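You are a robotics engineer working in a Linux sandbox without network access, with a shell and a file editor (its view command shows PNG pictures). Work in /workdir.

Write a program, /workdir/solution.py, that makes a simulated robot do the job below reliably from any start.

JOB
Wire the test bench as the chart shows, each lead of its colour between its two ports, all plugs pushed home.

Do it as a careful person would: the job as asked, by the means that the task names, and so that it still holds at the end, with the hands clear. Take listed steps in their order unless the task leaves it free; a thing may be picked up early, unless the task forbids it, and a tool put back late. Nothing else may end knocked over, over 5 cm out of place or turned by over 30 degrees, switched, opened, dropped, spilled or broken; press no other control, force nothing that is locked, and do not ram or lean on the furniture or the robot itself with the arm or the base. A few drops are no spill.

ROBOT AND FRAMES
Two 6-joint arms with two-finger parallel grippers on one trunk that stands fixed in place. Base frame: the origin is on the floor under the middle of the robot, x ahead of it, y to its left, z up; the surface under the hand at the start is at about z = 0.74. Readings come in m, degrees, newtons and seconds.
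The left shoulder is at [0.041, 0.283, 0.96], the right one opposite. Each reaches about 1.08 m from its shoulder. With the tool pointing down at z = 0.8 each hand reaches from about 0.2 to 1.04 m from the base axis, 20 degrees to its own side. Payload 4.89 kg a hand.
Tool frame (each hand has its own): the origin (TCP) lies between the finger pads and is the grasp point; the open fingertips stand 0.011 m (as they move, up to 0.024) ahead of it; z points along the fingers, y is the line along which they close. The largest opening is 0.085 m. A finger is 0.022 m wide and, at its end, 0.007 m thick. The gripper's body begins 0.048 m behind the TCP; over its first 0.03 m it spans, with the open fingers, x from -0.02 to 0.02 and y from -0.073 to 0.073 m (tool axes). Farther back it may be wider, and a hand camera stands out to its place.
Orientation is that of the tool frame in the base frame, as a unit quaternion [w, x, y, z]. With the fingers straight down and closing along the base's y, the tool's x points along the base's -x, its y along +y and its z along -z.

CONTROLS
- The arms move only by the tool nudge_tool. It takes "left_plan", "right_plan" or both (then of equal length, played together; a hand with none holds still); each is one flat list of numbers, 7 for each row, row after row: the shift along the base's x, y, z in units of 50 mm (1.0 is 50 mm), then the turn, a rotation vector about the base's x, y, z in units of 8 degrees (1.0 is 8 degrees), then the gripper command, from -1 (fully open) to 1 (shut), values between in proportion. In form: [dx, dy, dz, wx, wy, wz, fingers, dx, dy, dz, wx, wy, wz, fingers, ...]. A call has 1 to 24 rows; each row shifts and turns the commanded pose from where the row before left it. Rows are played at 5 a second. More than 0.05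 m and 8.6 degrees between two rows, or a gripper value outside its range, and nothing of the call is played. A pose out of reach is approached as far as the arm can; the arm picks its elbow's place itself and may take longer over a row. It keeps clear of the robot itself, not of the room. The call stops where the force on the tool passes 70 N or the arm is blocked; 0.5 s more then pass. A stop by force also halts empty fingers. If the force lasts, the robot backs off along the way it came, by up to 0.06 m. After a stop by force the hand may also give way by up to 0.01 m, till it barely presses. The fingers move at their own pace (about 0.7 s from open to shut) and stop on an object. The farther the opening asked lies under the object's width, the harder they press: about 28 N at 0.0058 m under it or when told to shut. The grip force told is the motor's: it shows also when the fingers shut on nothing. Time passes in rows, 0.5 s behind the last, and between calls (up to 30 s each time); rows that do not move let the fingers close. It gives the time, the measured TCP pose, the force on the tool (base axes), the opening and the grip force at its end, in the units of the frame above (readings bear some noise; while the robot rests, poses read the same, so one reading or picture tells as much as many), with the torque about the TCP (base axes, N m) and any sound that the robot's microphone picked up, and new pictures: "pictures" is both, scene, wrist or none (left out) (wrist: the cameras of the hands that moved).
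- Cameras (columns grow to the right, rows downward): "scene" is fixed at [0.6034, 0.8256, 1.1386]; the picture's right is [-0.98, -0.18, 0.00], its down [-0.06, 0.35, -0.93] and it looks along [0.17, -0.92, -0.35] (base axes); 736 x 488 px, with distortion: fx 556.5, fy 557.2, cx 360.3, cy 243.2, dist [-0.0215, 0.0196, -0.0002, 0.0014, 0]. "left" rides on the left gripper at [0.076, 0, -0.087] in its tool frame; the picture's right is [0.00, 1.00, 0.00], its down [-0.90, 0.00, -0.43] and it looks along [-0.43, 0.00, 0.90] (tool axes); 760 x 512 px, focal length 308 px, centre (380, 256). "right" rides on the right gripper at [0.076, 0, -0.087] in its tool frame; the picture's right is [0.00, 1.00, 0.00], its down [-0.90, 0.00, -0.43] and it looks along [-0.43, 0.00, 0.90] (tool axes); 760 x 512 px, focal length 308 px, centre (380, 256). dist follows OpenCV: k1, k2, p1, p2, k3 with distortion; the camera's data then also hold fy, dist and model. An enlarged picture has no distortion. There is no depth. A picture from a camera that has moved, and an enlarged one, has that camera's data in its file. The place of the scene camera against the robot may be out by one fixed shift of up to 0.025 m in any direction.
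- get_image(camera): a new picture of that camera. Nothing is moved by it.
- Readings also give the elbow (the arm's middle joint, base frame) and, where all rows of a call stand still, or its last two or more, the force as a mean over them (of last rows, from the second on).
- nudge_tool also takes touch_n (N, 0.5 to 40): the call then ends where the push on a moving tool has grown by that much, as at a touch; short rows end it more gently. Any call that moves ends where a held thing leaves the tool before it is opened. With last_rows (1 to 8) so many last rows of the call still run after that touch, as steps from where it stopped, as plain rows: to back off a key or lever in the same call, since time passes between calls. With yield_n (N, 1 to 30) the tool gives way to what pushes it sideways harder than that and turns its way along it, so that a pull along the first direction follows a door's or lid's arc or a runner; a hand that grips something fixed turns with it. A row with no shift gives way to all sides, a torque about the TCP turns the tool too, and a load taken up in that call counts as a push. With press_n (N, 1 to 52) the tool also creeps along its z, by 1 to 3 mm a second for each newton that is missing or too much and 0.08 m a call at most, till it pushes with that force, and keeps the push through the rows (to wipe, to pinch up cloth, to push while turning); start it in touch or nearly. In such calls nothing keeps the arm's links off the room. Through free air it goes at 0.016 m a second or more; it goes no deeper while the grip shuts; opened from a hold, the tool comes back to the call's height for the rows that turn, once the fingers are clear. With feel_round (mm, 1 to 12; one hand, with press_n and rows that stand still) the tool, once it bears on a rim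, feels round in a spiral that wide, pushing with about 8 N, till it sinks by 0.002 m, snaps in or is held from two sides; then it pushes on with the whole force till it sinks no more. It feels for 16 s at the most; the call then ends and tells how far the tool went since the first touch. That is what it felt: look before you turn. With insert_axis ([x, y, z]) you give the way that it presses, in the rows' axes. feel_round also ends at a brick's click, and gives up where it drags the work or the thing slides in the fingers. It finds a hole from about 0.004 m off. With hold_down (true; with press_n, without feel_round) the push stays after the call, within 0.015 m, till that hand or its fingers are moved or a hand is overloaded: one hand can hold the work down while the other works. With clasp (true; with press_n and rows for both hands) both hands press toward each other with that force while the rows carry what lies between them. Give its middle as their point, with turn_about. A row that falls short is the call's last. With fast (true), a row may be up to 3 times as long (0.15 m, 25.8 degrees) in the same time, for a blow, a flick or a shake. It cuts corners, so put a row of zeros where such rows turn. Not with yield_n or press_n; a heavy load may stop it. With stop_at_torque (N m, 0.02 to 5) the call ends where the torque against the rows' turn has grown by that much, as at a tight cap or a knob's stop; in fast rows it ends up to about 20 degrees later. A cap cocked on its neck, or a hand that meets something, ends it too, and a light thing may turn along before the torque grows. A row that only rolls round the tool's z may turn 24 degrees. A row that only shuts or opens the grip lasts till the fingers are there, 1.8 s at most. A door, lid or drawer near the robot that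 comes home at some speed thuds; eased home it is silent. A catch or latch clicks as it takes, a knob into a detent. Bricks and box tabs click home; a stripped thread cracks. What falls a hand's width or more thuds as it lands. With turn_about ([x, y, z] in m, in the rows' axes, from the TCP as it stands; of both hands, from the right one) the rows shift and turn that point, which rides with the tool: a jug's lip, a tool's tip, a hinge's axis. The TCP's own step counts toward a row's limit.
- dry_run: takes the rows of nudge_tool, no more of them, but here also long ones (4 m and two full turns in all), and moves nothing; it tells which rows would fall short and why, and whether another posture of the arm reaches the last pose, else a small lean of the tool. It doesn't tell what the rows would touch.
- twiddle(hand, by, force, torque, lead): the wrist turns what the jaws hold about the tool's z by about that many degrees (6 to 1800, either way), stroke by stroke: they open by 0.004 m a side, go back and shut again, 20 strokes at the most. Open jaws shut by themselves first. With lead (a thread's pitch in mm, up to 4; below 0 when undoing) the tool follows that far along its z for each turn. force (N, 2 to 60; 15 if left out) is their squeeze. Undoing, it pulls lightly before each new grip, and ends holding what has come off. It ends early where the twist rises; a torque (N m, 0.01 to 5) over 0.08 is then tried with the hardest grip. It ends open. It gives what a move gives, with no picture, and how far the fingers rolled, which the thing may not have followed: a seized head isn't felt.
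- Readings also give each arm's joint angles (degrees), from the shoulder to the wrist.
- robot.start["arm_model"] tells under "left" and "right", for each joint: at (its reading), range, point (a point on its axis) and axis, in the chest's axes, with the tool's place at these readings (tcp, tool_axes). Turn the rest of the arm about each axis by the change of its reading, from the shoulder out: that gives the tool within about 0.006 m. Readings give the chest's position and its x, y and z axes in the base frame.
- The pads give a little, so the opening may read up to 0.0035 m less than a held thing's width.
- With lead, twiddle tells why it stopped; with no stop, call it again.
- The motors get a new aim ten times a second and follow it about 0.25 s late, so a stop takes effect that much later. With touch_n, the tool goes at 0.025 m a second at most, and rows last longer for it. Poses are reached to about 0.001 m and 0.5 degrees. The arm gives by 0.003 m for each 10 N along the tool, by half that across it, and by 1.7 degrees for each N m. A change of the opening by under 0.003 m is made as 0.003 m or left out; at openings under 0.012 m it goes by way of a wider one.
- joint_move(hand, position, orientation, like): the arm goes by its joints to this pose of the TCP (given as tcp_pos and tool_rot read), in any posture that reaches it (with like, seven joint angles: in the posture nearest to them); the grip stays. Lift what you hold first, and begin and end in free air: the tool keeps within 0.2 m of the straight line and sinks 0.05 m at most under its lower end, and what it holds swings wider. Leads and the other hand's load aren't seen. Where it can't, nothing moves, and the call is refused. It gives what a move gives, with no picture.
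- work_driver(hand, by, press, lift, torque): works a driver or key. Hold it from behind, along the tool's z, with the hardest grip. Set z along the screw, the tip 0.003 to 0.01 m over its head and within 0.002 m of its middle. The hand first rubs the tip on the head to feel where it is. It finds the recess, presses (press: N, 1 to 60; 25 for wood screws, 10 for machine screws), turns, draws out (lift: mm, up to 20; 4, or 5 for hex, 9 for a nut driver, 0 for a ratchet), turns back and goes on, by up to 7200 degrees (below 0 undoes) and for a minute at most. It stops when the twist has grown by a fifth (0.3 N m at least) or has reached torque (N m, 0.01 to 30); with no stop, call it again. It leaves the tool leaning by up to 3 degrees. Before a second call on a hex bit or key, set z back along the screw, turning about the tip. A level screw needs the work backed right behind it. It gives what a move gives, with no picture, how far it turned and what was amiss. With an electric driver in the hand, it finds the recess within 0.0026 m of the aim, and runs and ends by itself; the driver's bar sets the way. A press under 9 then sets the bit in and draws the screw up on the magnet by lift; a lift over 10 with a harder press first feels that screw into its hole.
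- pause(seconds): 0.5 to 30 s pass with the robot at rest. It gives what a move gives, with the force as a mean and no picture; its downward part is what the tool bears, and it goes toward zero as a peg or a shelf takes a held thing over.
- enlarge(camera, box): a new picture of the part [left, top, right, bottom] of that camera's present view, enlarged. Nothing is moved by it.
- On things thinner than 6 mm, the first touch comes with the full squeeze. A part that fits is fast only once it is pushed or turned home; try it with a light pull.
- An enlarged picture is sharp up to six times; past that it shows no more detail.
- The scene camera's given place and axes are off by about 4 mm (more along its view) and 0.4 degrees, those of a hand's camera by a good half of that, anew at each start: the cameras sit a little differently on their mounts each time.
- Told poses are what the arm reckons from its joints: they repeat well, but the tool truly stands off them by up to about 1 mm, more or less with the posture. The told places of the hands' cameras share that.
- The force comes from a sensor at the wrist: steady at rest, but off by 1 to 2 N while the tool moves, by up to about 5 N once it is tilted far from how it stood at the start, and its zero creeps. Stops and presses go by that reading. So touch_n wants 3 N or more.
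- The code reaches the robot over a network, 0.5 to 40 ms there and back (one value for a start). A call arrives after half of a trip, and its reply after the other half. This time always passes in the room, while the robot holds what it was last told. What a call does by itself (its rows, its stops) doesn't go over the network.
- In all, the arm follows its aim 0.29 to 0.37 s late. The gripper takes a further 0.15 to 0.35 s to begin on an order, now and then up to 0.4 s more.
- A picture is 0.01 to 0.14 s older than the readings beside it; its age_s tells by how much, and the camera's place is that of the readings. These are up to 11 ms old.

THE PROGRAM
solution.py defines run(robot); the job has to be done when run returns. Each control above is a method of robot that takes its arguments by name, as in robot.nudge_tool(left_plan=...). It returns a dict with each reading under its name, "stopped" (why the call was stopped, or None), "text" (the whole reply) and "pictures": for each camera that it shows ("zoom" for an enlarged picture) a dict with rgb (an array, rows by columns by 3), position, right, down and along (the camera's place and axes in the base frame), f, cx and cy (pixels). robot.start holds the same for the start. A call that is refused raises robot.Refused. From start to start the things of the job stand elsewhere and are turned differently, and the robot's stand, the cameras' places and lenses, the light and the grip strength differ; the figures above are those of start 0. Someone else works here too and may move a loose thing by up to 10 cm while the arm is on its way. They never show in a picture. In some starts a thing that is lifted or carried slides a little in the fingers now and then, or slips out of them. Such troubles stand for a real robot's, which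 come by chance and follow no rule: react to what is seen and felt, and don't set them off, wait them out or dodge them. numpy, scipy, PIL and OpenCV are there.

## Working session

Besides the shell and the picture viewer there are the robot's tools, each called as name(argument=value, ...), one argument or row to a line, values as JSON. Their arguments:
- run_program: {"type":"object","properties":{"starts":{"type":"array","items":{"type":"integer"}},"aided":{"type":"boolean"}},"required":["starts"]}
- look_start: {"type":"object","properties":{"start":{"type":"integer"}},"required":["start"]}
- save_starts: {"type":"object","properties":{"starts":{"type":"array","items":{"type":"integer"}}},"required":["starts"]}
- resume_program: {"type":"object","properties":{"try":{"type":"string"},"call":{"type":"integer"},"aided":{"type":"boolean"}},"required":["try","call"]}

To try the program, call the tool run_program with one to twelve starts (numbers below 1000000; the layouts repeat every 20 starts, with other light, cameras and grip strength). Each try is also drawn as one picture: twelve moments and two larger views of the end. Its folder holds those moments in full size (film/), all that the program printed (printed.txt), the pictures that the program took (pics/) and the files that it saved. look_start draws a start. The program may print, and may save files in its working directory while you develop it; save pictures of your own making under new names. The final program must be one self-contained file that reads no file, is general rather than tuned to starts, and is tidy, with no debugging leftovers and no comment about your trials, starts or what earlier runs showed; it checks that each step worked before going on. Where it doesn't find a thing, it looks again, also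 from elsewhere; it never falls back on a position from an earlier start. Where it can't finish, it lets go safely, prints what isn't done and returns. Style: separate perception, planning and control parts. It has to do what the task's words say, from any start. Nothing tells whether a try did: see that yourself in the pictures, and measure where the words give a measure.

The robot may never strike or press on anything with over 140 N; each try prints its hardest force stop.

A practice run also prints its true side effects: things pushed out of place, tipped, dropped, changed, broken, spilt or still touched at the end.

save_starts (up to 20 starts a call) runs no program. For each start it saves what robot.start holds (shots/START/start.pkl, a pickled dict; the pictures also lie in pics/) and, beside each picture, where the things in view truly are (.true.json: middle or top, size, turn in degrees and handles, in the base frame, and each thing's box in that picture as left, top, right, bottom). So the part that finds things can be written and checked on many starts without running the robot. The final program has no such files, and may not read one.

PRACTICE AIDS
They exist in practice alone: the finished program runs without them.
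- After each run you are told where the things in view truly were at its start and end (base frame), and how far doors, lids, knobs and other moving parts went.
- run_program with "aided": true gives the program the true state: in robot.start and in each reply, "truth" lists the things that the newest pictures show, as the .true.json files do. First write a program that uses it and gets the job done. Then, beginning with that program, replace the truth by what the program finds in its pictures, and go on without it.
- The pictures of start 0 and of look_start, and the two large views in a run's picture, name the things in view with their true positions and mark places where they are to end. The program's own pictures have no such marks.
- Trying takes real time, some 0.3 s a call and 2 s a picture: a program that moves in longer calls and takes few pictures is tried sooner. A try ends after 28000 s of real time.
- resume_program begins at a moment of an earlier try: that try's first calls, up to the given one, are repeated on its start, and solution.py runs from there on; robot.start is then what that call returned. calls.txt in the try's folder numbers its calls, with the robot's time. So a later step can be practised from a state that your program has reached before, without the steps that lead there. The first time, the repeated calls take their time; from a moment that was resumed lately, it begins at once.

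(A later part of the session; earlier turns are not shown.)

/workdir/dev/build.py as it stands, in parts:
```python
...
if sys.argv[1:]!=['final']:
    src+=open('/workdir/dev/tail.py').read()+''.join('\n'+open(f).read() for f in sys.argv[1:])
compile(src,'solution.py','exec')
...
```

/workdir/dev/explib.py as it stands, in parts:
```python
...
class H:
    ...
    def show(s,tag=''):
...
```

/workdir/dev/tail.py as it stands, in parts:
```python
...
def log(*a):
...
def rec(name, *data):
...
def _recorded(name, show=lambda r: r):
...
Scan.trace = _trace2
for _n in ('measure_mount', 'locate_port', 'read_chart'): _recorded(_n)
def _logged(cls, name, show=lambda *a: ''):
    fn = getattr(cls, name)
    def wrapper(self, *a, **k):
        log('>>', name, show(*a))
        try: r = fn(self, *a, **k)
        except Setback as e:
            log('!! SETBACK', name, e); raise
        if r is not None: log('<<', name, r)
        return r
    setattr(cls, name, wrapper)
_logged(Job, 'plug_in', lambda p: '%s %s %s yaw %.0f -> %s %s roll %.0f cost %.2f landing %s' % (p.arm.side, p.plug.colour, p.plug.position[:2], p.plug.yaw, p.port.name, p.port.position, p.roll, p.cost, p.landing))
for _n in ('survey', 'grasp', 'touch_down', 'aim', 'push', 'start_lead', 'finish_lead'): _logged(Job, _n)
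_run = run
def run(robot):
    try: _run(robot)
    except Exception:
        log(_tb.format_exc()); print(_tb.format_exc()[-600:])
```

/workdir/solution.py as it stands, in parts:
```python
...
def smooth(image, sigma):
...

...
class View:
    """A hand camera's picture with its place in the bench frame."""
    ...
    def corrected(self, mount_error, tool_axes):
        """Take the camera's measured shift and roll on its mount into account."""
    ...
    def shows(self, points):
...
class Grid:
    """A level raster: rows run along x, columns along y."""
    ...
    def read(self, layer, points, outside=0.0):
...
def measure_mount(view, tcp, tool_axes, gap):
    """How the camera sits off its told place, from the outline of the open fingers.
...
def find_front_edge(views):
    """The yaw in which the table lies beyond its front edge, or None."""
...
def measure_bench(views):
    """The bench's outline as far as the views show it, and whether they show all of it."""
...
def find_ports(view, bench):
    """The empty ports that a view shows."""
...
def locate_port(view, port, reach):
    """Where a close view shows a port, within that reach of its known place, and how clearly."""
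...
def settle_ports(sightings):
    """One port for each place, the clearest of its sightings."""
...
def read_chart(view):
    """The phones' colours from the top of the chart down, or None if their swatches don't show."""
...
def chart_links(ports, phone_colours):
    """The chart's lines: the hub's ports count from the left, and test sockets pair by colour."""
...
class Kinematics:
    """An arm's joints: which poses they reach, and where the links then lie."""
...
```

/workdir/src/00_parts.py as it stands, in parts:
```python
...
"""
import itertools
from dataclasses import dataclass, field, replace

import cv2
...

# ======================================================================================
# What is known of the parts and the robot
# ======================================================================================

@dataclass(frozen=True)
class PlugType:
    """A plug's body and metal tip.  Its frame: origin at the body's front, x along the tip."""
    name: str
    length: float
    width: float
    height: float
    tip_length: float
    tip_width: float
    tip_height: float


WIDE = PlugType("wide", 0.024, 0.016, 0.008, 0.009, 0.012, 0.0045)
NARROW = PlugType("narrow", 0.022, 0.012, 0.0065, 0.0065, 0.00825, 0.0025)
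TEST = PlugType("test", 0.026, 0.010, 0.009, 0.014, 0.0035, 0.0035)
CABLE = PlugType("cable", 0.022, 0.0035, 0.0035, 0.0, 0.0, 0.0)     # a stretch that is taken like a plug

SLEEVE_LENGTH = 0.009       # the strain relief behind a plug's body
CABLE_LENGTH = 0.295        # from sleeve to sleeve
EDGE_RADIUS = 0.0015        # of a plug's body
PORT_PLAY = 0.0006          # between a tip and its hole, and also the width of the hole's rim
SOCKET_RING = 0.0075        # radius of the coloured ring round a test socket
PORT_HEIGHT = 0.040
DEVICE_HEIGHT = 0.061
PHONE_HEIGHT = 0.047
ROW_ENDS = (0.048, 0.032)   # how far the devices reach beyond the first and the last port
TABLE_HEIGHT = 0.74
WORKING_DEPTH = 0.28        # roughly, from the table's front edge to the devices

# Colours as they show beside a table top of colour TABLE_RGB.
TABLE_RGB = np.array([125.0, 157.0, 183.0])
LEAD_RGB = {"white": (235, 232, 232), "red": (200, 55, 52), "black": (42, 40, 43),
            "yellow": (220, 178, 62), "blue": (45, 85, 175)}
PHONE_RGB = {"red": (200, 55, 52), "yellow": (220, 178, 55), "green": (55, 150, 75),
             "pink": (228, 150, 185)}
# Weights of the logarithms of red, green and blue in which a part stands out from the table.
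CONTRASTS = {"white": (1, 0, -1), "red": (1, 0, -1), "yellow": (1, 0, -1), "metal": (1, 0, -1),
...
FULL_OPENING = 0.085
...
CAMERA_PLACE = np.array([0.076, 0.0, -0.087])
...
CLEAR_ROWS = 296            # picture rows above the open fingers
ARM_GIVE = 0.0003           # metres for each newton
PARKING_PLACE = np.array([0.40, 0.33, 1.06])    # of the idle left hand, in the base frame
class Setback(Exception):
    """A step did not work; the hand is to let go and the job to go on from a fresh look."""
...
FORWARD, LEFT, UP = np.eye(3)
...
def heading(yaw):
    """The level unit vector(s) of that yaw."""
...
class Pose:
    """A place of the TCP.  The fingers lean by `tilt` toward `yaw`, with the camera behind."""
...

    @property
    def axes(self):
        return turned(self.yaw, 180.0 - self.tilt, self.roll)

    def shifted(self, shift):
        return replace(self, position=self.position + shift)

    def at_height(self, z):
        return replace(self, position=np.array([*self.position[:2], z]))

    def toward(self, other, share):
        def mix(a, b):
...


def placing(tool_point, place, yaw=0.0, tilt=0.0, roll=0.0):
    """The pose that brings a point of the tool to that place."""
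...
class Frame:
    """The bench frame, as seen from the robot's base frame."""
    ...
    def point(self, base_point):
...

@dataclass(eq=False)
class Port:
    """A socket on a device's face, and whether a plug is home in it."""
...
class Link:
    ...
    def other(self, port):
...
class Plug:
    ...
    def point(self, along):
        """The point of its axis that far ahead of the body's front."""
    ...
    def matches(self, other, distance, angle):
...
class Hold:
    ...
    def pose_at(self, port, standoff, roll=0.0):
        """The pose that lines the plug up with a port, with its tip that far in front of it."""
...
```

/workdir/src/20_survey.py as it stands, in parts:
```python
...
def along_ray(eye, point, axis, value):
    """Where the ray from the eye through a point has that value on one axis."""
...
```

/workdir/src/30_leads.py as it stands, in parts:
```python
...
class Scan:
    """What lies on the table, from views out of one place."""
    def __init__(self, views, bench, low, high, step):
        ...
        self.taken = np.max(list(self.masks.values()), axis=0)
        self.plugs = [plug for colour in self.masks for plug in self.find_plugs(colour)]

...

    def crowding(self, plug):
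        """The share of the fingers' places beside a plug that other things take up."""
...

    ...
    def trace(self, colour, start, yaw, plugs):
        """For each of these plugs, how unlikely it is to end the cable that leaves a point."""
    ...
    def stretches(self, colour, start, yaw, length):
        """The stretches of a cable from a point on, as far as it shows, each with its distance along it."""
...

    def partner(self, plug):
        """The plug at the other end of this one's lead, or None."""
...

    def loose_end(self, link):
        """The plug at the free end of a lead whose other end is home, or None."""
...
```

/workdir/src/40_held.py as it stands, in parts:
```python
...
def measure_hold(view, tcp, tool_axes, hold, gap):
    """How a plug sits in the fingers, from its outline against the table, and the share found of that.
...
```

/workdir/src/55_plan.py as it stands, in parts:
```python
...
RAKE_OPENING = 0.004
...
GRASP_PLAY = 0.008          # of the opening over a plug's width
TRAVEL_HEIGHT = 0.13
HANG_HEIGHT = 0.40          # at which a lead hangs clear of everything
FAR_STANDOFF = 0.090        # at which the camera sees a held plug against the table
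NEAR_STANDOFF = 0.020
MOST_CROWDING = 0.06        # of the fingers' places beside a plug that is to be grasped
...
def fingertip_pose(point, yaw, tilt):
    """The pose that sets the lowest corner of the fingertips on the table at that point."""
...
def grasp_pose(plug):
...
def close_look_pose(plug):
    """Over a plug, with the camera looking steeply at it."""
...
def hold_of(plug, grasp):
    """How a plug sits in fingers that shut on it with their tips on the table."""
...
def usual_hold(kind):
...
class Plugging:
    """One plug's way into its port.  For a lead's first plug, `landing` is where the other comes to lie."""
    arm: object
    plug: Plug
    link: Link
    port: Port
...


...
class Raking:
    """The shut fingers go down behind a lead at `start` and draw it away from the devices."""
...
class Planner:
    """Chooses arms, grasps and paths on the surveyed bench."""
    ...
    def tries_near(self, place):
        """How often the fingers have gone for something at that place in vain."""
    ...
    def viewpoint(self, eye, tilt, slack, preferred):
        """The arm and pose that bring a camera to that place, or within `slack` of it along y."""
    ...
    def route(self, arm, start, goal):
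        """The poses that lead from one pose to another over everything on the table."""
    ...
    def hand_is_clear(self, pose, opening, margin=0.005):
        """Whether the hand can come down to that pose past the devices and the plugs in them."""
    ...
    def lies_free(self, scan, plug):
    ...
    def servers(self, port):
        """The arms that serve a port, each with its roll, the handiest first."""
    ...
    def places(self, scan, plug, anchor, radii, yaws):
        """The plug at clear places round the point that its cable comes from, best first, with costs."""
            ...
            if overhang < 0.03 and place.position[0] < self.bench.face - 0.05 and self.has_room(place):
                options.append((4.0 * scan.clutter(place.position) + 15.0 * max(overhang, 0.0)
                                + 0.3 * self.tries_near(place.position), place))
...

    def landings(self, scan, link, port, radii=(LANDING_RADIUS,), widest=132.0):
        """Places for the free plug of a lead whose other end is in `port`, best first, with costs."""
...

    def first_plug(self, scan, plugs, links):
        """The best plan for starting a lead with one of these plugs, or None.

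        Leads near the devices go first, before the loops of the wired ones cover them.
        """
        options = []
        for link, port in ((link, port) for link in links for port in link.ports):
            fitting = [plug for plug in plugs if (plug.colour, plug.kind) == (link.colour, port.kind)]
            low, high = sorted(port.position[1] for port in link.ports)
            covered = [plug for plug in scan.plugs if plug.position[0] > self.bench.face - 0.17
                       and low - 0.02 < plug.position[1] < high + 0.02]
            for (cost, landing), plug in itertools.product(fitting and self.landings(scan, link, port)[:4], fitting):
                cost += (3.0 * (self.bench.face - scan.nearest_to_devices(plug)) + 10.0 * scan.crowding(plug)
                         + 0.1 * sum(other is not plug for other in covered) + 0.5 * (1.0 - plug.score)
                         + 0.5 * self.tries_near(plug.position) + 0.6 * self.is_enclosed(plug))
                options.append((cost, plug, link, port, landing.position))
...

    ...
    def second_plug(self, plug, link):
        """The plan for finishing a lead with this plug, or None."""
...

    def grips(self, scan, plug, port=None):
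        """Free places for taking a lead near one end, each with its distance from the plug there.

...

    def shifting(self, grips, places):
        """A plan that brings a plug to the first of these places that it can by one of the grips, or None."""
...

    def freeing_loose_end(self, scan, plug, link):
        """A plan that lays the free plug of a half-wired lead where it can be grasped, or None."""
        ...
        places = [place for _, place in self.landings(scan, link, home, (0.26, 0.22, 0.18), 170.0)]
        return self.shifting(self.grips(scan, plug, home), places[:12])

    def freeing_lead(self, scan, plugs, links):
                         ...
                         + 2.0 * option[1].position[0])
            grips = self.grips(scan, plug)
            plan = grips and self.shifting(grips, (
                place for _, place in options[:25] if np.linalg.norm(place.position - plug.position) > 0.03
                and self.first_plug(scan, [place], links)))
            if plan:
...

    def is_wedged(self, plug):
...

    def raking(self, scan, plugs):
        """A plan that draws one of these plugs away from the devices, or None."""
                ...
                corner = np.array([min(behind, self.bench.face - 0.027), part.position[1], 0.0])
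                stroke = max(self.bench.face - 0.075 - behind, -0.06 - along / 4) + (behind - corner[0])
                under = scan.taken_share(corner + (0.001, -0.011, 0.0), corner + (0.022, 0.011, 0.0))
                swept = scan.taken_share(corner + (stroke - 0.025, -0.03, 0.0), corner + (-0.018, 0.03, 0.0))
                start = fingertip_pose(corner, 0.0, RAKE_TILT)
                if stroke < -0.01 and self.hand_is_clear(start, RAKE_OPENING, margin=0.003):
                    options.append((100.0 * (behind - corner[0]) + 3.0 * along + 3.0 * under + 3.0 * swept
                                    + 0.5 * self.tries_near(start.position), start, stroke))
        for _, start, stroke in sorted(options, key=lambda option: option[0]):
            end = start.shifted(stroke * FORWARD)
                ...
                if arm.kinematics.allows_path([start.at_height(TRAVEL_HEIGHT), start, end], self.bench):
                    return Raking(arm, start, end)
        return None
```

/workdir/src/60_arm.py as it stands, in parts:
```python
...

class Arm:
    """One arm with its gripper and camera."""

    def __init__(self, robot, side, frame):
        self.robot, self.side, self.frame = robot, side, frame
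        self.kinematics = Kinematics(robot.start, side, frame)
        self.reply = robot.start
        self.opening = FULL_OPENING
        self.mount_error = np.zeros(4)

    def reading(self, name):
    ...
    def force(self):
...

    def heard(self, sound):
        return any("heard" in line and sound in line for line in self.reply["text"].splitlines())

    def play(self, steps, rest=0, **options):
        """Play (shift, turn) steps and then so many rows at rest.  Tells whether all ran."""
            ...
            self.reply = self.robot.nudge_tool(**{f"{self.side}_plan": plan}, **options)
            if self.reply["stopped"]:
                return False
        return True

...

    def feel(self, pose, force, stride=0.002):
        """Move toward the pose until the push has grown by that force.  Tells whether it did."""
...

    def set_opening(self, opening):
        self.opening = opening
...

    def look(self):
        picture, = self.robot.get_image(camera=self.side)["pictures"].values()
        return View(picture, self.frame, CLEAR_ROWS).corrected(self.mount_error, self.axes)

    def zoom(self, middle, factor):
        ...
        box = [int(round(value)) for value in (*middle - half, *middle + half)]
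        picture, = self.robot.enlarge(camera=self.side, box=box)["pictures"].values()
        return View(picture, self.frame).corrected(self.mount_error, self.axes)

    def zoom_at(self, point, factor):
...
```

```bash
cd /workdir; cat > dev/sub.py <<'E'
def sub(p,*pairs):
    p='/workdir/src/'+p; s=open(p).read()
    for a,b in pairs:
        assert a in s,(p,a)
        s=s.replace(a,b,1)
    open(p,'w').write(s)
def between(p,a,b):
    s=open('/workdir/src/'+p).read(); i=s.index(a); return s[i:s.index(b,i)] if b else s[i:]
E
python3 - <<'E'
exec(open('/workdir/dev/sub.py').read())
sub('30_leads.py',
('''        self.plugs = [plug for''','''        self.clutter = smooth(self.taken, 0.02 / step)
        self.plugs = [plug for'''),
('''    def crowding(self, plug):''','''    def clutter_at(self, point):
        return float(self.grid.read(self.clutter, point, 0.05))

    def taken_share(self, low, high):
        """The share of a rectangle of the table that things take up."""
        return float(self.grid.read(self.taken, Grid(low, high, 0.001).points).mean())

    def crowding(self, plug):'''),
(between('30_leads.py','    def partner(','    def loose_end'),'''    def both_ends(self, plug):
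        """This plug and, if it is found, the one at the other end of its lead."""
        others = [other for other in self.plugs if other is not plug and other.colour == plug.colour
                  and (other.kind is TEST or other.kind is not plug.kind)]
        if plug.kind is TEST or not others:
            return [plug] + others[:1]
        doubts = self.trace(plug.colour, plug.cable_end, plug.yaw + 180.0, others)
        return [plug, others[doubts.argmin()]] if doubts.min() < 12.0 else [plug]

'''))
sub('55_plan.py',
("4.0 * scan.clutter(place.position)","4.0 * scan.clutter_at(place.position)"),
('''    def first_plug(self, scan, plugs, links):
        """The best plan for starting a lead with one of these plugs, or None.

        Leads near the devices go first, before the loops of the wired ones cover them.
        """
        options = []
''','''    def first_plug(self, scan, leads, links):
        """The best plan for starting one of these leads, each with the first of its plugs, or None.

        Leads near the devices go first, before the loops of the wired ones cover them.
        """
        options = []
'''),
('''            fitting = [plug for plug in plugs if (plug.colour, plug.kind) == (link.colour, port.kind)]
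''','''            fitting = [ends for ends in leads if (ends[0].colour, ends[0].kind) == (link.colour, port.kind)]
'''),
('''            for (cost, landing), plug in itertools.product(fitting and self.landings(scan, link, port)[:4], fitting):
                cost += (3.0 * (self.bench.face - scan.nearest_to_devices(plug)) + 10.0 * scan.crowding(plug)
                         + 0.1 * sum(other is not plug for other in covered) + 0.5 * (1.0 - plug.score)
''','''            for (cost, landing), ends in itertools.product(fitting and self.landings(scan, link, port)[:4], fitting):
                plug = ends[0]
                cost += (-2.0 * (ends[0].position[0] + ends[-1].position[0]) + 10.0 * scan.crowding(plug)
                         + 0.15 * sum(other not in ends for other in covered) + 0.5 * (1.0 - plug.score)
'''),
(between('55_plan.py','    def grips(','    def shifting('),'''    def grips_near(self, scan, plug):
        """Free places for taking a lead at a plug or behind it, each with its distance from the plug."""
        grips = [(plug, 0.0)] + [
            (replace(stretch, yaw=stretch.yaw + 180.0), along + 0.02) for stretch, along in
            scan.stretches(plug.colour, plug.cable_end, plug.yaw + 180.0, 0.15) if along > 0.012]
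        return [(grip, distance) for grip, distance in grips if self.lies_free(scan, grip)]

    def grips_beyond(self, scan, colour, port):
        """The same for a plug that is not seen, on the cable that comes to it from a port."""
        return [(stretch, CABLE_LENGTH + 0.02 - along) for stretch, along in
                scan.stretches(colour, port.cable_end, 180.0, CABLE_LENGTH - 0.02)[::-1]
                if along > 0.11 and self.lies_free(scan, stretch)]

'''),
('''        return self.shifting(self.grips(scan, plug, home), places[:12])
''','''        grips = self.grips_near(scan, plug) if plug else []
        return self.shifting(grips or self.grips_beyond(scan, link.colour, home), places[:12])
'''),
("grips = self.grips(scan, plug)","grips = self.grips_near(scan, plug)"),
("self.first_plug(scan, [place], links)","self.first_plug(scan, [[place]], links)"),
('''                stroke = max(self.bench.face - 0.075 - behind, -0.06 - along / 4) + (behind - corner[0])
''','''                stroke = self.bench.face - 0.075 - along / 3 - corner[0]
'''),
("if stroke < -0.01 and","if stroke < -0.005 and"),
)
sub('00_parts.py',('''@dataclass
class Plug:''','''@dataclass(eq=False)
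class Plug:'''))
sub('60_arm.py',
('''        self.robot, self.side, self.frame = robot, side, frame
        self.kinematics = Kinematics(robot.start, side, frame)
        self.reply = robot.start
        self.opening = FULL_OPENING
        self.mount_error = np.zeros(4)
''','''        self.robot, self.side, self.reply = robot, side, robot.start
        self.opening = FULL_OPENING
        self.mount_error = np.zeros(4)
        self.felt_heights, self.sounds = [], []
        self.set_frame(frame)

    def set_frame(self, frame):
        self.frame, self.kinematics = frame, Kinematics(self.robot.start, self.side, frame)
'''),
('''    @property
    def position(self):
        return self.frame.point(self.reading("tcp_pos"))
''','''    @property
    def level(self):
        """The height at which this arm's readings put the table top."""
        return float(np.median(self.felt_heights)) if self.felt_heights else 0.0

    @property
    def position(self):
        return self.frame.point(self.reading("tcp_pos")) - self.level * UP
'''),
(between('60_arm.py','    def heard(','    def play('),'''    @property
    def holds(self):
        return self.opening == 0.0 and self.gap > 0.0015

    def heard(self, sound):
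        """How often that sound came since it was last asked for."""
        count = self.sounds.count(sound)
        self.sounds = [other for other in self.sounds if other != sound]
        return count

'''),
('''            if self.reply["stopped"]:
                return False
''','''            for sounds in re.findall("heard: (.*)", self.reply["text"]):
                self.sounds += re.findall("[a-z]+", sounds)
            if "left the tool" in (self.reply["stopped"] or ""):
                raise Setback("the lead slipped out of the fingers")
            if self.reply["stopped"]:
                return False
'''),
(between('60_arm.py','    def feel(','    def set_opening'),'''    def shift(self, way, stride=0.02):
        """Move by that vector without any turn."""
        if not self.play(straight_steps(way, stride), rest=1):
            raise Setback(f"the {self.side} arm was stopped: {self.reply['stopped']}")

    def feel(self, way, force, stride=0.002):
        """Move along that vector until the push has grown by that force.  Tells whether it did."""
        return not self.play(straight_steps(way, stride), touch_n=force)

'''),
('''class Arm:''','''def straight_steps(way, stride):
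    count = int(np.linalg.norm(way) / stride) + 1
    return [(way / count, np.zeros(3))] * count


class Arm:'''),
('''    def look(self):
        picture, = self.robot.get_image(camera=self.side)["pictures"].values()
        return View(picture, self.frame, CLEAR_ROWS).corrected(self.mount_error, self.axes)
''','''    def view_of(self, reply, clear_rows=None):
        picture, = reply["pictures"].values()
        return View(picture, self.frame, clear_rows).corrected(self.axes @ self.mount_error[:3] - self.level * UP,
                                                               self.axes[:, 2] * self.mount_error[3])

    def look(self):
        return self.view_of(self.robot.get_image(camera=self.side), CLEAR_ROWS)
'''),
('''        picture, = self.robot.enlarge(camera=self.side, box=box)["pictures"].values()
        return View(picture, self.frame).corrected(self.mount_error, self.axes)
''','''        return self.view_of(self.robot.enlarge(camera=self.side, box=box))
'''))
sub('00_parts.py',("import itertools\n","import itertools\nimport re\n"))
open('/workdir/src/60_arm.py','a').write('''
class Rig:
    """Both arms at the bench.  One works while the other is parked."""

    def __init__(self, robot):
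        self.arms = [Arm(robot, side, Frame(0.0)) for side in ("left", "right")]
        self.arm = None
        pictures = [robot.start["pictures"][arm.side] for arm in self.arms]
        self.frame = Frame(self.find_table(robot, pictures))
        for arm in self.arms:
            arm.set_frame(self.frame)
        self.bench, _ = measure_bench([View(picture, self.frame, CLEAR_ROWS) for picture in pictures])
        self.planner = Planner(self.bench, self.arms)

    def find_table(self, robot, pictures):
        """The yaw of the table's front edge.  Any further pictures that it takes are added to these."""
        for _ in range(3):
            yaw = find_front_edge([View(picture, Frame(0.0), CLEAR_ROWS) for picture in pictures])
            if yaw is not None:
                return yaw
            for arm in self.arms:
                arm.move(replace(arm.pose, tilt=arm.pose.tilt + 10.0).shifted(0.04 * (UP - FORWARD)))
                pictures += robot.get_image(camera=arm.side)["pictures"].values()
        raise Setback("the table's front edge was not found")

    def go(self, goal):
        self.arm.move(*self.planner.route(self.arm, self.arm.pose, goal))

    def park(self, arm):
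        place = PARKING_PLACE * (1.0, 1.0 if arm.side == "left" else -1.0, 1.0)
        arm.move(*self.planner.route(arm, arm.pose, Pose(self.frame.point(place), -self.frame.yaw)))

    def use(self, arm):
        """Go on with this arm; the other one gets out of its way."""
        if arm is not self.arm:
            self.park(next(other for other in self.arms if other is not arm))
            self.arm = arm
            if not arm.mount_error.any():
                self.calibrate()
        return arm

    def calibrate(self):
        """Measure how the camera sits, with the open fingers against the bare table."""
        arm, bench = self.arm, self.bench
        own = np.clip(arm.position[1], bench.right + 0.3, bench.left - 0.15)
        fits = []
        for shift in (0.0, 0.06, -0.06):
            self.go(placing(CAMERA_PLACE, [bench.front - 0.02, own + shift, 0.21]))
            fits.append(measure_mount(arm.zoom((380, 345), 2.5), arm.position, arm.axes, arm.gap))
            if fits[-1][1] > 0.75:
                break
        arm.mount_error = max(fits, key=lambda fit: fit[1])[0]

    def look_from(self, eye, tilt, slack):
        arm, pose = self.planner.viewpoint(np.array(eye), tilt, slack, self.arm)
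        self.use(arm).opening = FULL_OPENING
        self.go(pose)
        return arm

    def overlook(self, y):
        y = np.clip(y, self.bench.right + 0.2, self.bench.left - 0.1)
        return self.look_from([self.bench.front + 0.02, y, 0.40], 6.0, 0.18)

    def face_ports(self, y, height):
        return self.look_from([self.bench.face - 0.21, y, height], 18.0, 0.24)

    def scan(self, y):
        arm, bench = self.overlook(y), self.bench
        views = [arm.zoom((column, 160), 1.9) for column in (200, 560)]
        y = views[0].eye[1]
        return Scan(views, bench, (bench.front, max(y - 0.45, bench.right)),
                    (bench.face + 0.04, min(y + 0.45, bench.left)), 0.0006)

    def survey_table(self):
        views = []
        for _ in range(3):
            views += [self.overlook(y).look() for y in (self.bench.left - 0.28, self.bench.right + 0.28)]
            self.bench, whole = measure_bench(views)
            self.planner.bench = self.bench
            if whole:
                return
        raise Setback("the ends of the table and the row of devices were not found")

    def survey_ports(self):
        bench, sightings = self.bench, []
        for height, margin in ((0.24, 0.13), (0.20, 0.06), (0.28, 0.10)):
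            for y in np.linspace(bench.left - margin, bench.right + margin, 7):
                view = self.face_ports(y, height).zoom_at(np.array([bench.face, y, PORT_HEIGHT]), 3.8)
                sightings += find_ports(view, bench)
            bench.ports = settle_ports(sightings)
            if [sum(port.kind is kind for port in bench.ports) for kind in (WIDE, NARROW, TEST)] == [4, 4, 8]:
                bench.face = float(np.median([port.position[0] for port in bench.ports]))
                return
        raise Setback("not all sixteen ports were found")

    def survey_chart(self):
        """The phones' colours in the order of the hub's ports."""
        bench = self.bench
        for shift, height in ((0.1, 0.33), (-0.1, 0.30), (0.3, 0.33), (0.0, 0.38), (-0.25, 0.33)):
            arm = self.look_from([bench.front + 0.05, bench.middle + shift, height], 47.0, 0.2)
            for column in (380, 190, 570):
                colours = read_chart(arm.zoom((column, 190), 2.0))
                if colours:
                    return colours
        raise Setback("the chart could not be read")

    def survey(self):
        """The chart's lines, with their ports' places on the bench."""
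        self.survey_table()
        self.survey_ports()
        return chart_links(self.bench.ports, self.survey_chart())

    def empty_among(self, ports):
        """Those of these ports whose holes show from two places."""
        for height, aside in ((0.24, 0.0), (0.19, 0.03)):
            empty, arm = [], None
            for port in ports:
                y = port.position[1]
                if arm is None or abs(arm.position[1] - y) > 0.11:
                    arm = self.face_ports(y + aside - 0.07, height)
                if locate_port(arm.zoom_at(port.position, 6.0), port, 0.004)[1] > 0.6:
                    empty.append(port)
            ports = empty
        return ports
''')
open('/workdir/src/70_job.py','w').write('''# ======================================================================================
# Control: handling plugs and leads
# ======================================================================================

TOUCH_FORCE = 4.0
PUSH_FORCE = 21.0
CLOSE_STANDOFF = 0.005      # of a plug's tip from its port when the push begins


class Handler:
    """Carries out the planner's plans with the rig's working arm."""

    def __init__(self, rig):
        self.rig = rig

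    @property
    def arm(self):
        return self.rig.arm

    # ---- taking and leaving

    def look_closely(self, plug):
        """The plug as it lies now, from a close view."""
        self.rig.go(close_look_pose(plug))
        scan = Scan([self.arm.zoom_at(plug.position, 2.8)], self.rig.bench,
                    plug.position - 0.05, plug.position + 0.05, 0.0003)
        seen = scan.stretch_at(plug) if plug.kind is CABLE else next(
            (seen for seen in scan.plugs if seen.matches(plug, 0.012, 25.0)), None)
        if seen is None:
            raise Setback("the lead no longer lies where it was seen")
        if scan.crowding(seen) > MOST_CROWDING:
            raise Setback("something lies in the fingers' way")
        return seen

    def touch_down(self, pose):
        """Lower the fingertips until they touch.  Tells whether that was on the bare table."""
        arm = self.arm
        arm.move(pose.shifted(0.03 * UP), pose.shifted(0.013 * UP), stride=0.025)
        if not arm.feel(pose.position - 0.007 * UP - arm.position, TOUCH_FORCE):
            raise Setback("the table was not felt")
        height = arm.position[2] - pose.position[2]
        if height > (0.0015 if arm.felt_heights else 0.0022):
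            return False
        arm.felt_heights.append(height + arm.level)
        arm.shift(0.0008 * UP)
        return True

    def grips(self, kind):
        """Whether the fingers are shut on the sides of such a part."""
        widths = (kind.width, kind.height) if kind is TEST else (kind.width,)
        return self.arm.holds and any(abs(self.arm.gap - width) < (0.002 if kind is CABLE else 0.0009)
                                      for width in widths)

    def grasp(self, plug):
        arm = self.arm
        self.rig.planner.tried.append(plug.position)
        arm.opening = plug.kind.width + GRASP_PLAY
        plug = self.look_closely(plug)
        if not self.touch_down(grasp_pose(plug)):
            raise Setback("the fingers came down on something")
        arm.set_opening(0.0)
        if not self.grips(plug.kind):
            self.let_go()
            raise Setback("the fingers did not get a proper hold")
        return hold_of(plug, arm.pose)

    def let_go(self):
        """Open the fingers if they are shut, and draw them back."""
        arm = self.arm
        if arm.opening == 0.0:
            arm.set_opening(arm.gap + GRASP_PLAY)
        if arm.position[2] < TRAVEL_HEIGHT:
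            arm.shift(-0.06 * arm.axes[:, 2], stride=0.025)

    def put_down(self, pose):
        """Lower what the fingers hold to the table at that pose, and leave it there."""
        self.arm.move(pose.shifted(0.018 * UP), stride=0.02)
        self.arm.feel(-0.016 * UP, TOUCH_FORCE, stride=0.003)
        self.let_go()

    def make_safe(self):
        """After a setback: lay down whatever is in the fingers, and clear the table."""
        arm, bench = self.arm, self.rig.bench
        if not arm.holds:
            return self.let_go()
        place = np.clip(arm.position, (bench.front + 0.08, bench.right + 0.15, 0.05),
                        (bench.face - 0.11, bench.left - 0.08, HANG_HEIGHT))
        arm.move(replace(arm.pose, position=place), stride=0.02)
        return self.put_down(fingertip_pose(place, arm.pose.yaw, arm.pose.tilt))

    # ---- plugging in

    def inspect(self, hold, port, roll):
        """How the plug sits in the fingers, seen in front of its port against the table."""
        arm = self.arm
        for standoff, aside in ((0.0, 0.0), (0.015, 0.015), (0.015, -0.015)):
            if standoff:
                arm.move(hold.pose_at(port, FAR_STANDOFF + standoff, roll).shifted(aside * LEFT), stride=0.02)
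            if not self.grips(hold.kind):
                raise Setback("the plug has turned in the fingers or left them")
            seen, share = measure_hold(arm.zoom((380, 305), 5.0), arm.position, arm.axes, hold, arm.gap)
            if share > 0.5:
                break
        else:
            raise Setback("the plug does not show clearly in the fingers")
        if not 4.0 < seen.tilt < 36.0 or seen.protrusion < -0.002:
            raise Setback("the plug sits badly in the fingers")
        return seen

    def tip_offset(self, hold, port):
        """Where the held plug's tip is, counted from the port."""
        return self.arm.position + self.arm.axes @ hold.tip - port.position

    def aim(self, hold, port, roll):
        """Line the tip up with the port, just in front of it.  Returns where the port was seen from."""
        arm = self.arm
        for reach, standoff in ((0.006, NEAR_STANDOFF), (0.003, 0.009)):
            view = arm.zoom_at(port.position, 5.0)
            position, clearness = locate_port(view, port, reach)
            if clearness > 0.5:
                port.position = position
            if standoff == NEAR_STANDOFF:
                arm.move(hold.pose_at(port, standoff + 0.02, roll), hold.pose_at(port, standoff, roll), stride=0.02)
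            else:
                arm.shift(-standoff * FORWARD - self.tip_offset(hold, port))
        arm.shift(-CLOSE_STANDOFF * FORWARD - self.tip_offset(hold, port))
        return view.eye

    def push(self, distance):
        """Push toward the devices, by that distance at most.  Tells whether a plug snapped home."""
        arm = self.arm
        arm.heard("snap")
        arm.feel((distance + ARM_GIVE * PUSH_FORCE + 0.004) * FORWARD, PUSH_FORCE, stride=0.0013)
        if arm.force[0] < -5.0:
            arm.shift(ARM_GIVE * arm.force[0] * FORWARD)
        return bool(arm.heard("snap"))

    def push_again(self, kind):
        """Take a plug that is most of the way in a little farther back, and push it."""
        arm = self.arm
        arm.set_opening(arm.gap + 0.005)
        arm.shift(-0.003 * FORWARD)
        arm.set_opening(0.0)
        return self.grips(kind) and self.push(0.004)

    def insert(self, hold, port, roll):
        arm, depth = self.arm, port.kind.tip_length
        for _ in range(5):
            hold = self.inspect(hold, port, roll)
            eye = self.aim(hold, port, roll)
            if self.push(CLOSE_STANDOFF + depth):
                return
            reached = self.tip_offset(hold, port)[0]
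            if reached > depth / 2:
                if self.push_again(port.kind):
                    return
                hold = replace(hold, front=hold.front + 0.003 * hold.axis)
            else:
                # The tip has felt the face, so the port lies where its line of sight meets that.
                height = along_ray(eye, port.position, 0, port.position[0] + reached)[2]
                port.position = along_ray(eye, port.position, 2, np.clip(height, PORT_HEIGHT - 0.003,
                                                                         PORT_HEIGHT + 0.003))
            arm.shift(-(reached + NEAR_STANDOFF) * FORWARD, stride=0.005)
            arm.heard("pop")
            arm.move(hold.pose_at(port, FAR_STANDOFF, roll), stride=0.02)
        raise Setback(f"the plug did not go into {port.name}")

    def plug_in(self, plan):
        arm, port = self.rig.use(plan.arm), plan.port
        hold = self.grasp(plan.plug)
        arm.move(*plan.carry, stride=0.035)
        try:
            self.insert(hold, port, plan.roll)
        finally:
            port.position[2] = PORT_HEIGHT
        port.filled = True
        self.let_go()

    def press(self, port):
        """Take the plug in a port and push it.  Tells whether one is there, and whether it was loose."""
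        arm, roll = self.rig.planner.servers(port)[0]
        pose = usual_hold(port.kind).pose_at(port, 0.001 - port.kind.tip_length, roll)
        self.rig.use(arm).opening = port.kind.width + GRASP_PLAY
        self.rig.go(pose.shifted(-0.03 * pose.axes[:, 2]))
        arm.move(pose, stride=0.01)
        arm.set_opening(0.0)
        there = self.grips(port.kind)
        loose = there and self.push(port.kind.tip_length / 2)
        self.let_go()
        return there, loose

    # ---- getting at a plug

    def shift(self, plan):
        arm = self.rig.use(plan.arm)
        self.grasp(plan.grip)
        arm.move(*plan.carry[:-1], stride=0.02)
        self.put_down(plan.carry[-1])

    def rake(self, plan):
        arm = self.rig.use(plan.arm)
        self.rig.planner.tried.append(plan.start.position)
        arm.opening = RAKE_OPENING
        self.rig.go(plan.start.at_height(TRAVEL_HEIGHT))
        arm.move(plan.start.shifted(0.05 * UP), stride=0.025)
        if not self.touch_down(plan.start):
            arm.shift(-0.0006 * UP)
        arm.shift(plan.end.position - plan.start.position, stride=0.008)
        arm.shift(0.005 * FORWARD + 0.002 * UP)
        self.let_go()


# ======================================================================================
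# Control: the job
# ======================================================================================

MOST_STEPS = 50             # for each group of four leads
VIEW_SHIFTS = (0.0, 0.12, -0.12, 0.0, 0.28, -0.28)


class Job:
    """Wires the bench: first the test leads, then the charging leads."""

    def __init__(self, robot):
        self.rig = Rig(robot)
        self.links = self.rig.survey()
        self.planner, self.handler = self.rig.planner, Handler(self.rig)
        self.misses = 0

    def scan(self, y):
        """The table round that place, seen from another side after each look that led to nothing."""
        return self.rig.scan(y + VIEW_SHIFTS[self.misses % len(VIEW_SHIFTS)])

    def carry_out(self, plan):
        if plan is None:
            self.misses += 1
            raise Setback("no lead was found that can be taken")
        self.misses = 0
        {Plugging: self.handler.plug_in, Shifting: self.handler.shift, Raking: self.handler.rake}[type(plan)](plan)

    def start_lead(self, links, middle):
        planner, scan = self.planner, self.scan(middle)
        plugs = [plug for plug in scan.plugs if any(plug.colour == link.colour for link in links)]
        leads = [scan.both_ends(plug) for plug in plugs]
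        stuck = [ends[0] for ends in leads if all(map(planner.is_wedged, ends)) and len(ends) == 2]
        free = [ends for ends in leads if planner.lies_free(scan, ends[0])]
        plan = (planner.raking(scan, stuck, most_tries=1) or planner.first_plug(scan, free, links)
                or planner.freeing_lead(scan, plugs, links)
                or planner.raking(scan, list(filter(planner.is_wedged, plugs))))
        if isinstance(plan, Plugging):
            own = next(ends for ends in free if ends[0] is plan.plug)
            plan.link.landing, plan.link.strangers = plan.landing, [plug for plug in plugs if plug not in own]
        self.carry_out(plan)

    def finish_lead(self, link):
        planner, home = self.planner, link.other(*link.open_ports)
        scan = self.scan(np.mean([home.position, home.position if link.landing is None else link.landing], axis=0)[1])
        plug = scan.loose_end(link)
        plan = plug and planner.lies_free(scan, plug) and planner.second_plug(plug, link)
        if not plan and (plug or self.misses):
            plan = (planner.freeing_loose_end(scan, plug, link)
                    or plug and planner.is_wedged(plug) and planner.raking(scan, [plug]))
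        if plan:
            link.landing = plan.landing if isinstance(plan, Shifting) else None
        self.carry_out(plan or None)

    def recheck(self, pops):
        """Look which plugs have come out; feel for more while that does not account for the pops heard."""
        filled = [port for port in self.rig.bench.ports if port.filled]
        for port in self.rig.empty_among(filled):
            port.filled, pops = False, pops - 1
        for port in filled:
            if port.filled and pops > 0:
                port.filled, loose = self.handler.press(port)
                pops -= loose or not port.filled

    def step(self, links):
        pops = sum(arm.heard("pop") for arm in self.rig.arms)
        if pops:
            self.recheck(pops)
        started = [link for link in links if len(link.open_ports) == 1]
        fresh = [link for link in links if len(link.open_ports) == 2]
        if started:
            self.finish_lead(started[self.misses // 2 % len(started)])
        elif fresh:
            self.start_lead(fresh, np.mean([port.position[1] for link in links for port in link.ports]))

    def wire(self, links):
        for _ in range(MOST_STEPS):
            if self.misses > 2 * len(VIEW_SHIFTS) or not any(link.open_ports for link in links):
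                break
            try:
                self.step(links)
            except Setback as setback:
                print(f"going on from a fresh look: {setback}")
                self.handler.make_safe()
        self.misses = 0

    def run(self):
        for _ in range(3):
            self.wire([link for link in self.links if link.colour != "white"])
            self.wire([link for link in self.links if link.colour == "white"])
            self.recheck(sum(arm.heard("pop") for arm in self.rig.arms))
            if not any(link.open_ports for link in self.links):
                break
        self.rig.park(self.rig.arm)
        return [link for link in self.links if link.open_ports]


def run(robot):
    try:
        unwired = Job(robot).run()
    except Setback as setback:
        print(f"The bench is not wired: {setback}.")
        return
    for link in unwired:
        print(f"Not done: the {link}.")
    if not unwired:
        print("All eight leads are wired as the chart shows.")
''')
sub('55_plan.py',("    def raking(self, scan, plugs):","    def raking(self, scan, plugs, most_tries=3):"),
("                if stroke < -0.005 and self.hand_is_clear(start, RAKE_OPENING, margin=0.003):","                if (stroke < -0.005 and self.tries_near(plug.position) < most_tries\n                        and self.hand_is_clear(start, RAKE_OPENING, margin=0.003)):"),
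("+ 0.5 * self.tries_near(start.position), start, stroke))","+ 0.5 * self.tries_near(start.position), start, stroke, plug))"),
("for _, start, stroke in sorted(","for _, start, stroke, plug in sorted("),
("return Raking(arm, start, end)","return Raking(arm, plug, start, end)"),
('''    arm: object
    start: Pose''','''    arm: object
    plug: Plug
    start: Pose'''))
sub('70_job.py',("self.rig.planner.tried.append(plan.start.position)","self.rig.planner.tried += [plan.plug.position, plan.start.position]"))
sub('30_leads.py',('''    def both_ends(''','''    def stretch_at(self, near):
        """The stretch of cable that lies about where this one was seen, or None."""
        start = near.position - 0.02 * heading(near.yaw)
        return next((stretch for stretch, along in self.stretches(near.colour, start, near.yaw, 0.04)
                     if along > 0.019 and stretch.matches(near, 0.008, 25.0)), None)

    def both_ends('''))
E
python3 - <<'E'
s=open('/workdir/dev/tail.py').read()
s=s[:s.index("for _n in ('measure_mount'")]+'''for _n in ('measure_mount', 'locate_port', 'read_chart'): _recorded(_n)
_recorded('measure_hold', lambda r: 'front %s tilt %.1f prot %.1f share %.2f' % (r[0].front * 1e3, r[0].tilt, r[0].protrusion * 1e3, r[1]))
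def _logged(cls, name, show=lambda *a: '', out=lambda self, r, *a: r, quiet=False):
    fn = getattr(cls, name)
    def wrapper(self, *a, **k):
        if not quiet: log('>>', name, show(*a))
        r = fn(self, *a, **k)
        o = out(self, r, *a)
        if o is not None: log('<<', name, o)
        return r
    setattr(cls, name, wrapper)
_setback_init = Setback.__init__
def _sb(self, m): log('!! SETBACK', m); _setback_init(self, m)
Setback.__init__ = _sb
def _pl(p): return '%s %s (%.3f,%.3f,%.0f)' % (p.colour, p.kind.name, *p.position[:2], p.yaw)
_logged(Handler, 'plug_in', lambda p: '%s %s -> %s roll %.0f landing %s' % (p.arm.side, _pl(p.plug), p.port.name, p.roll, p.landing))
_logged(Handler, 'shift', lambda p: '%s %s -> %s' % (p.arm.side, _pl(p.grip), p.landing))
_logged(Handler, 'rake', lambda p: '%s %s from %s to %s' % (p.arm.side, _pl(p.plug), p.start.position, p.end.position))
_logged(Handler, 'touch_down', out=lambda s, r, *a: '%s level %.1f felt %s' % (r, s.arm.level * 1e3, np.round(np.array(s.arm.felt_heights[-1:]) * 1e3, 1)), quiet=True)
_logged(Handler, 'press', lambda p: p.name)
_logged(Handler, 'make_safe'); _logged(Handler, 'push_again', lambda k: k.name)
_logged(Rig, 'empty_among', out=lambda s, r, *a: [p.name for p in r]); _logged(Job, 'recheck', lambda n: n)
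_logged(Rig, 'survey', out=lambda s, r: (rec('survey', s.bench, r, s.frame), s.frame.yaw, s.bench.front, s.bench.face, s.bench.left, s.bench.right))
_aim, _push = Handler.aim, Handler.push
def _aim2(self, hold, port, roll):
    r = _aim(self, hold, port, roll); self._h = hold, port; self._first = self.tip_offset(hold, port) * 1e3; return r
def _push2(self, d):
    r = _push(self, d)
    if hasattr(self, '_h'):
        hold, port = self._h
        log('PUSH', self.arm.side, port.kind.name, r, 'from', self._first.round(1), 'to', (self.tip_offset(hold, port) * 1e3).round(1), 'port', port.position, 'tilt %.0f prot %.1f' % (hold.tilt, hold.protrusion * 1e3))
        if not r: rec('blocked', self.arm.zoom((380, 308), 5.0), hold, self.arm.pose, port)
    return r
Handler.aim, Handler.push = _aim2, _push2
_scan = Job.scan
def _scan2(self, y):
    r = _scan(self, y); rec('state', self.links, self.planner.tried); return r
Job.scan = _scan2
_run = run
_print = print
def run(robot):
    said = []
    globals()['print'] = lambda *a, **k: (log('SAY', *a), said.append(a[0])) if 'file' not in k else _print(*a, **k)
    try: _run(robot)
    except Exception:
        log(_tb.format_exc()); _print(_tb.format_exc()[-400:])
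    _print(len(said) - 1, 'setbacks;', said[-1:] )
'''
open('/workdir/dev/tail.py','w').write(s)
E
python3 dev/build.py; python3 -m pyflakes solution.py 2>/dev/null | head
```

```text
1971 lines
```

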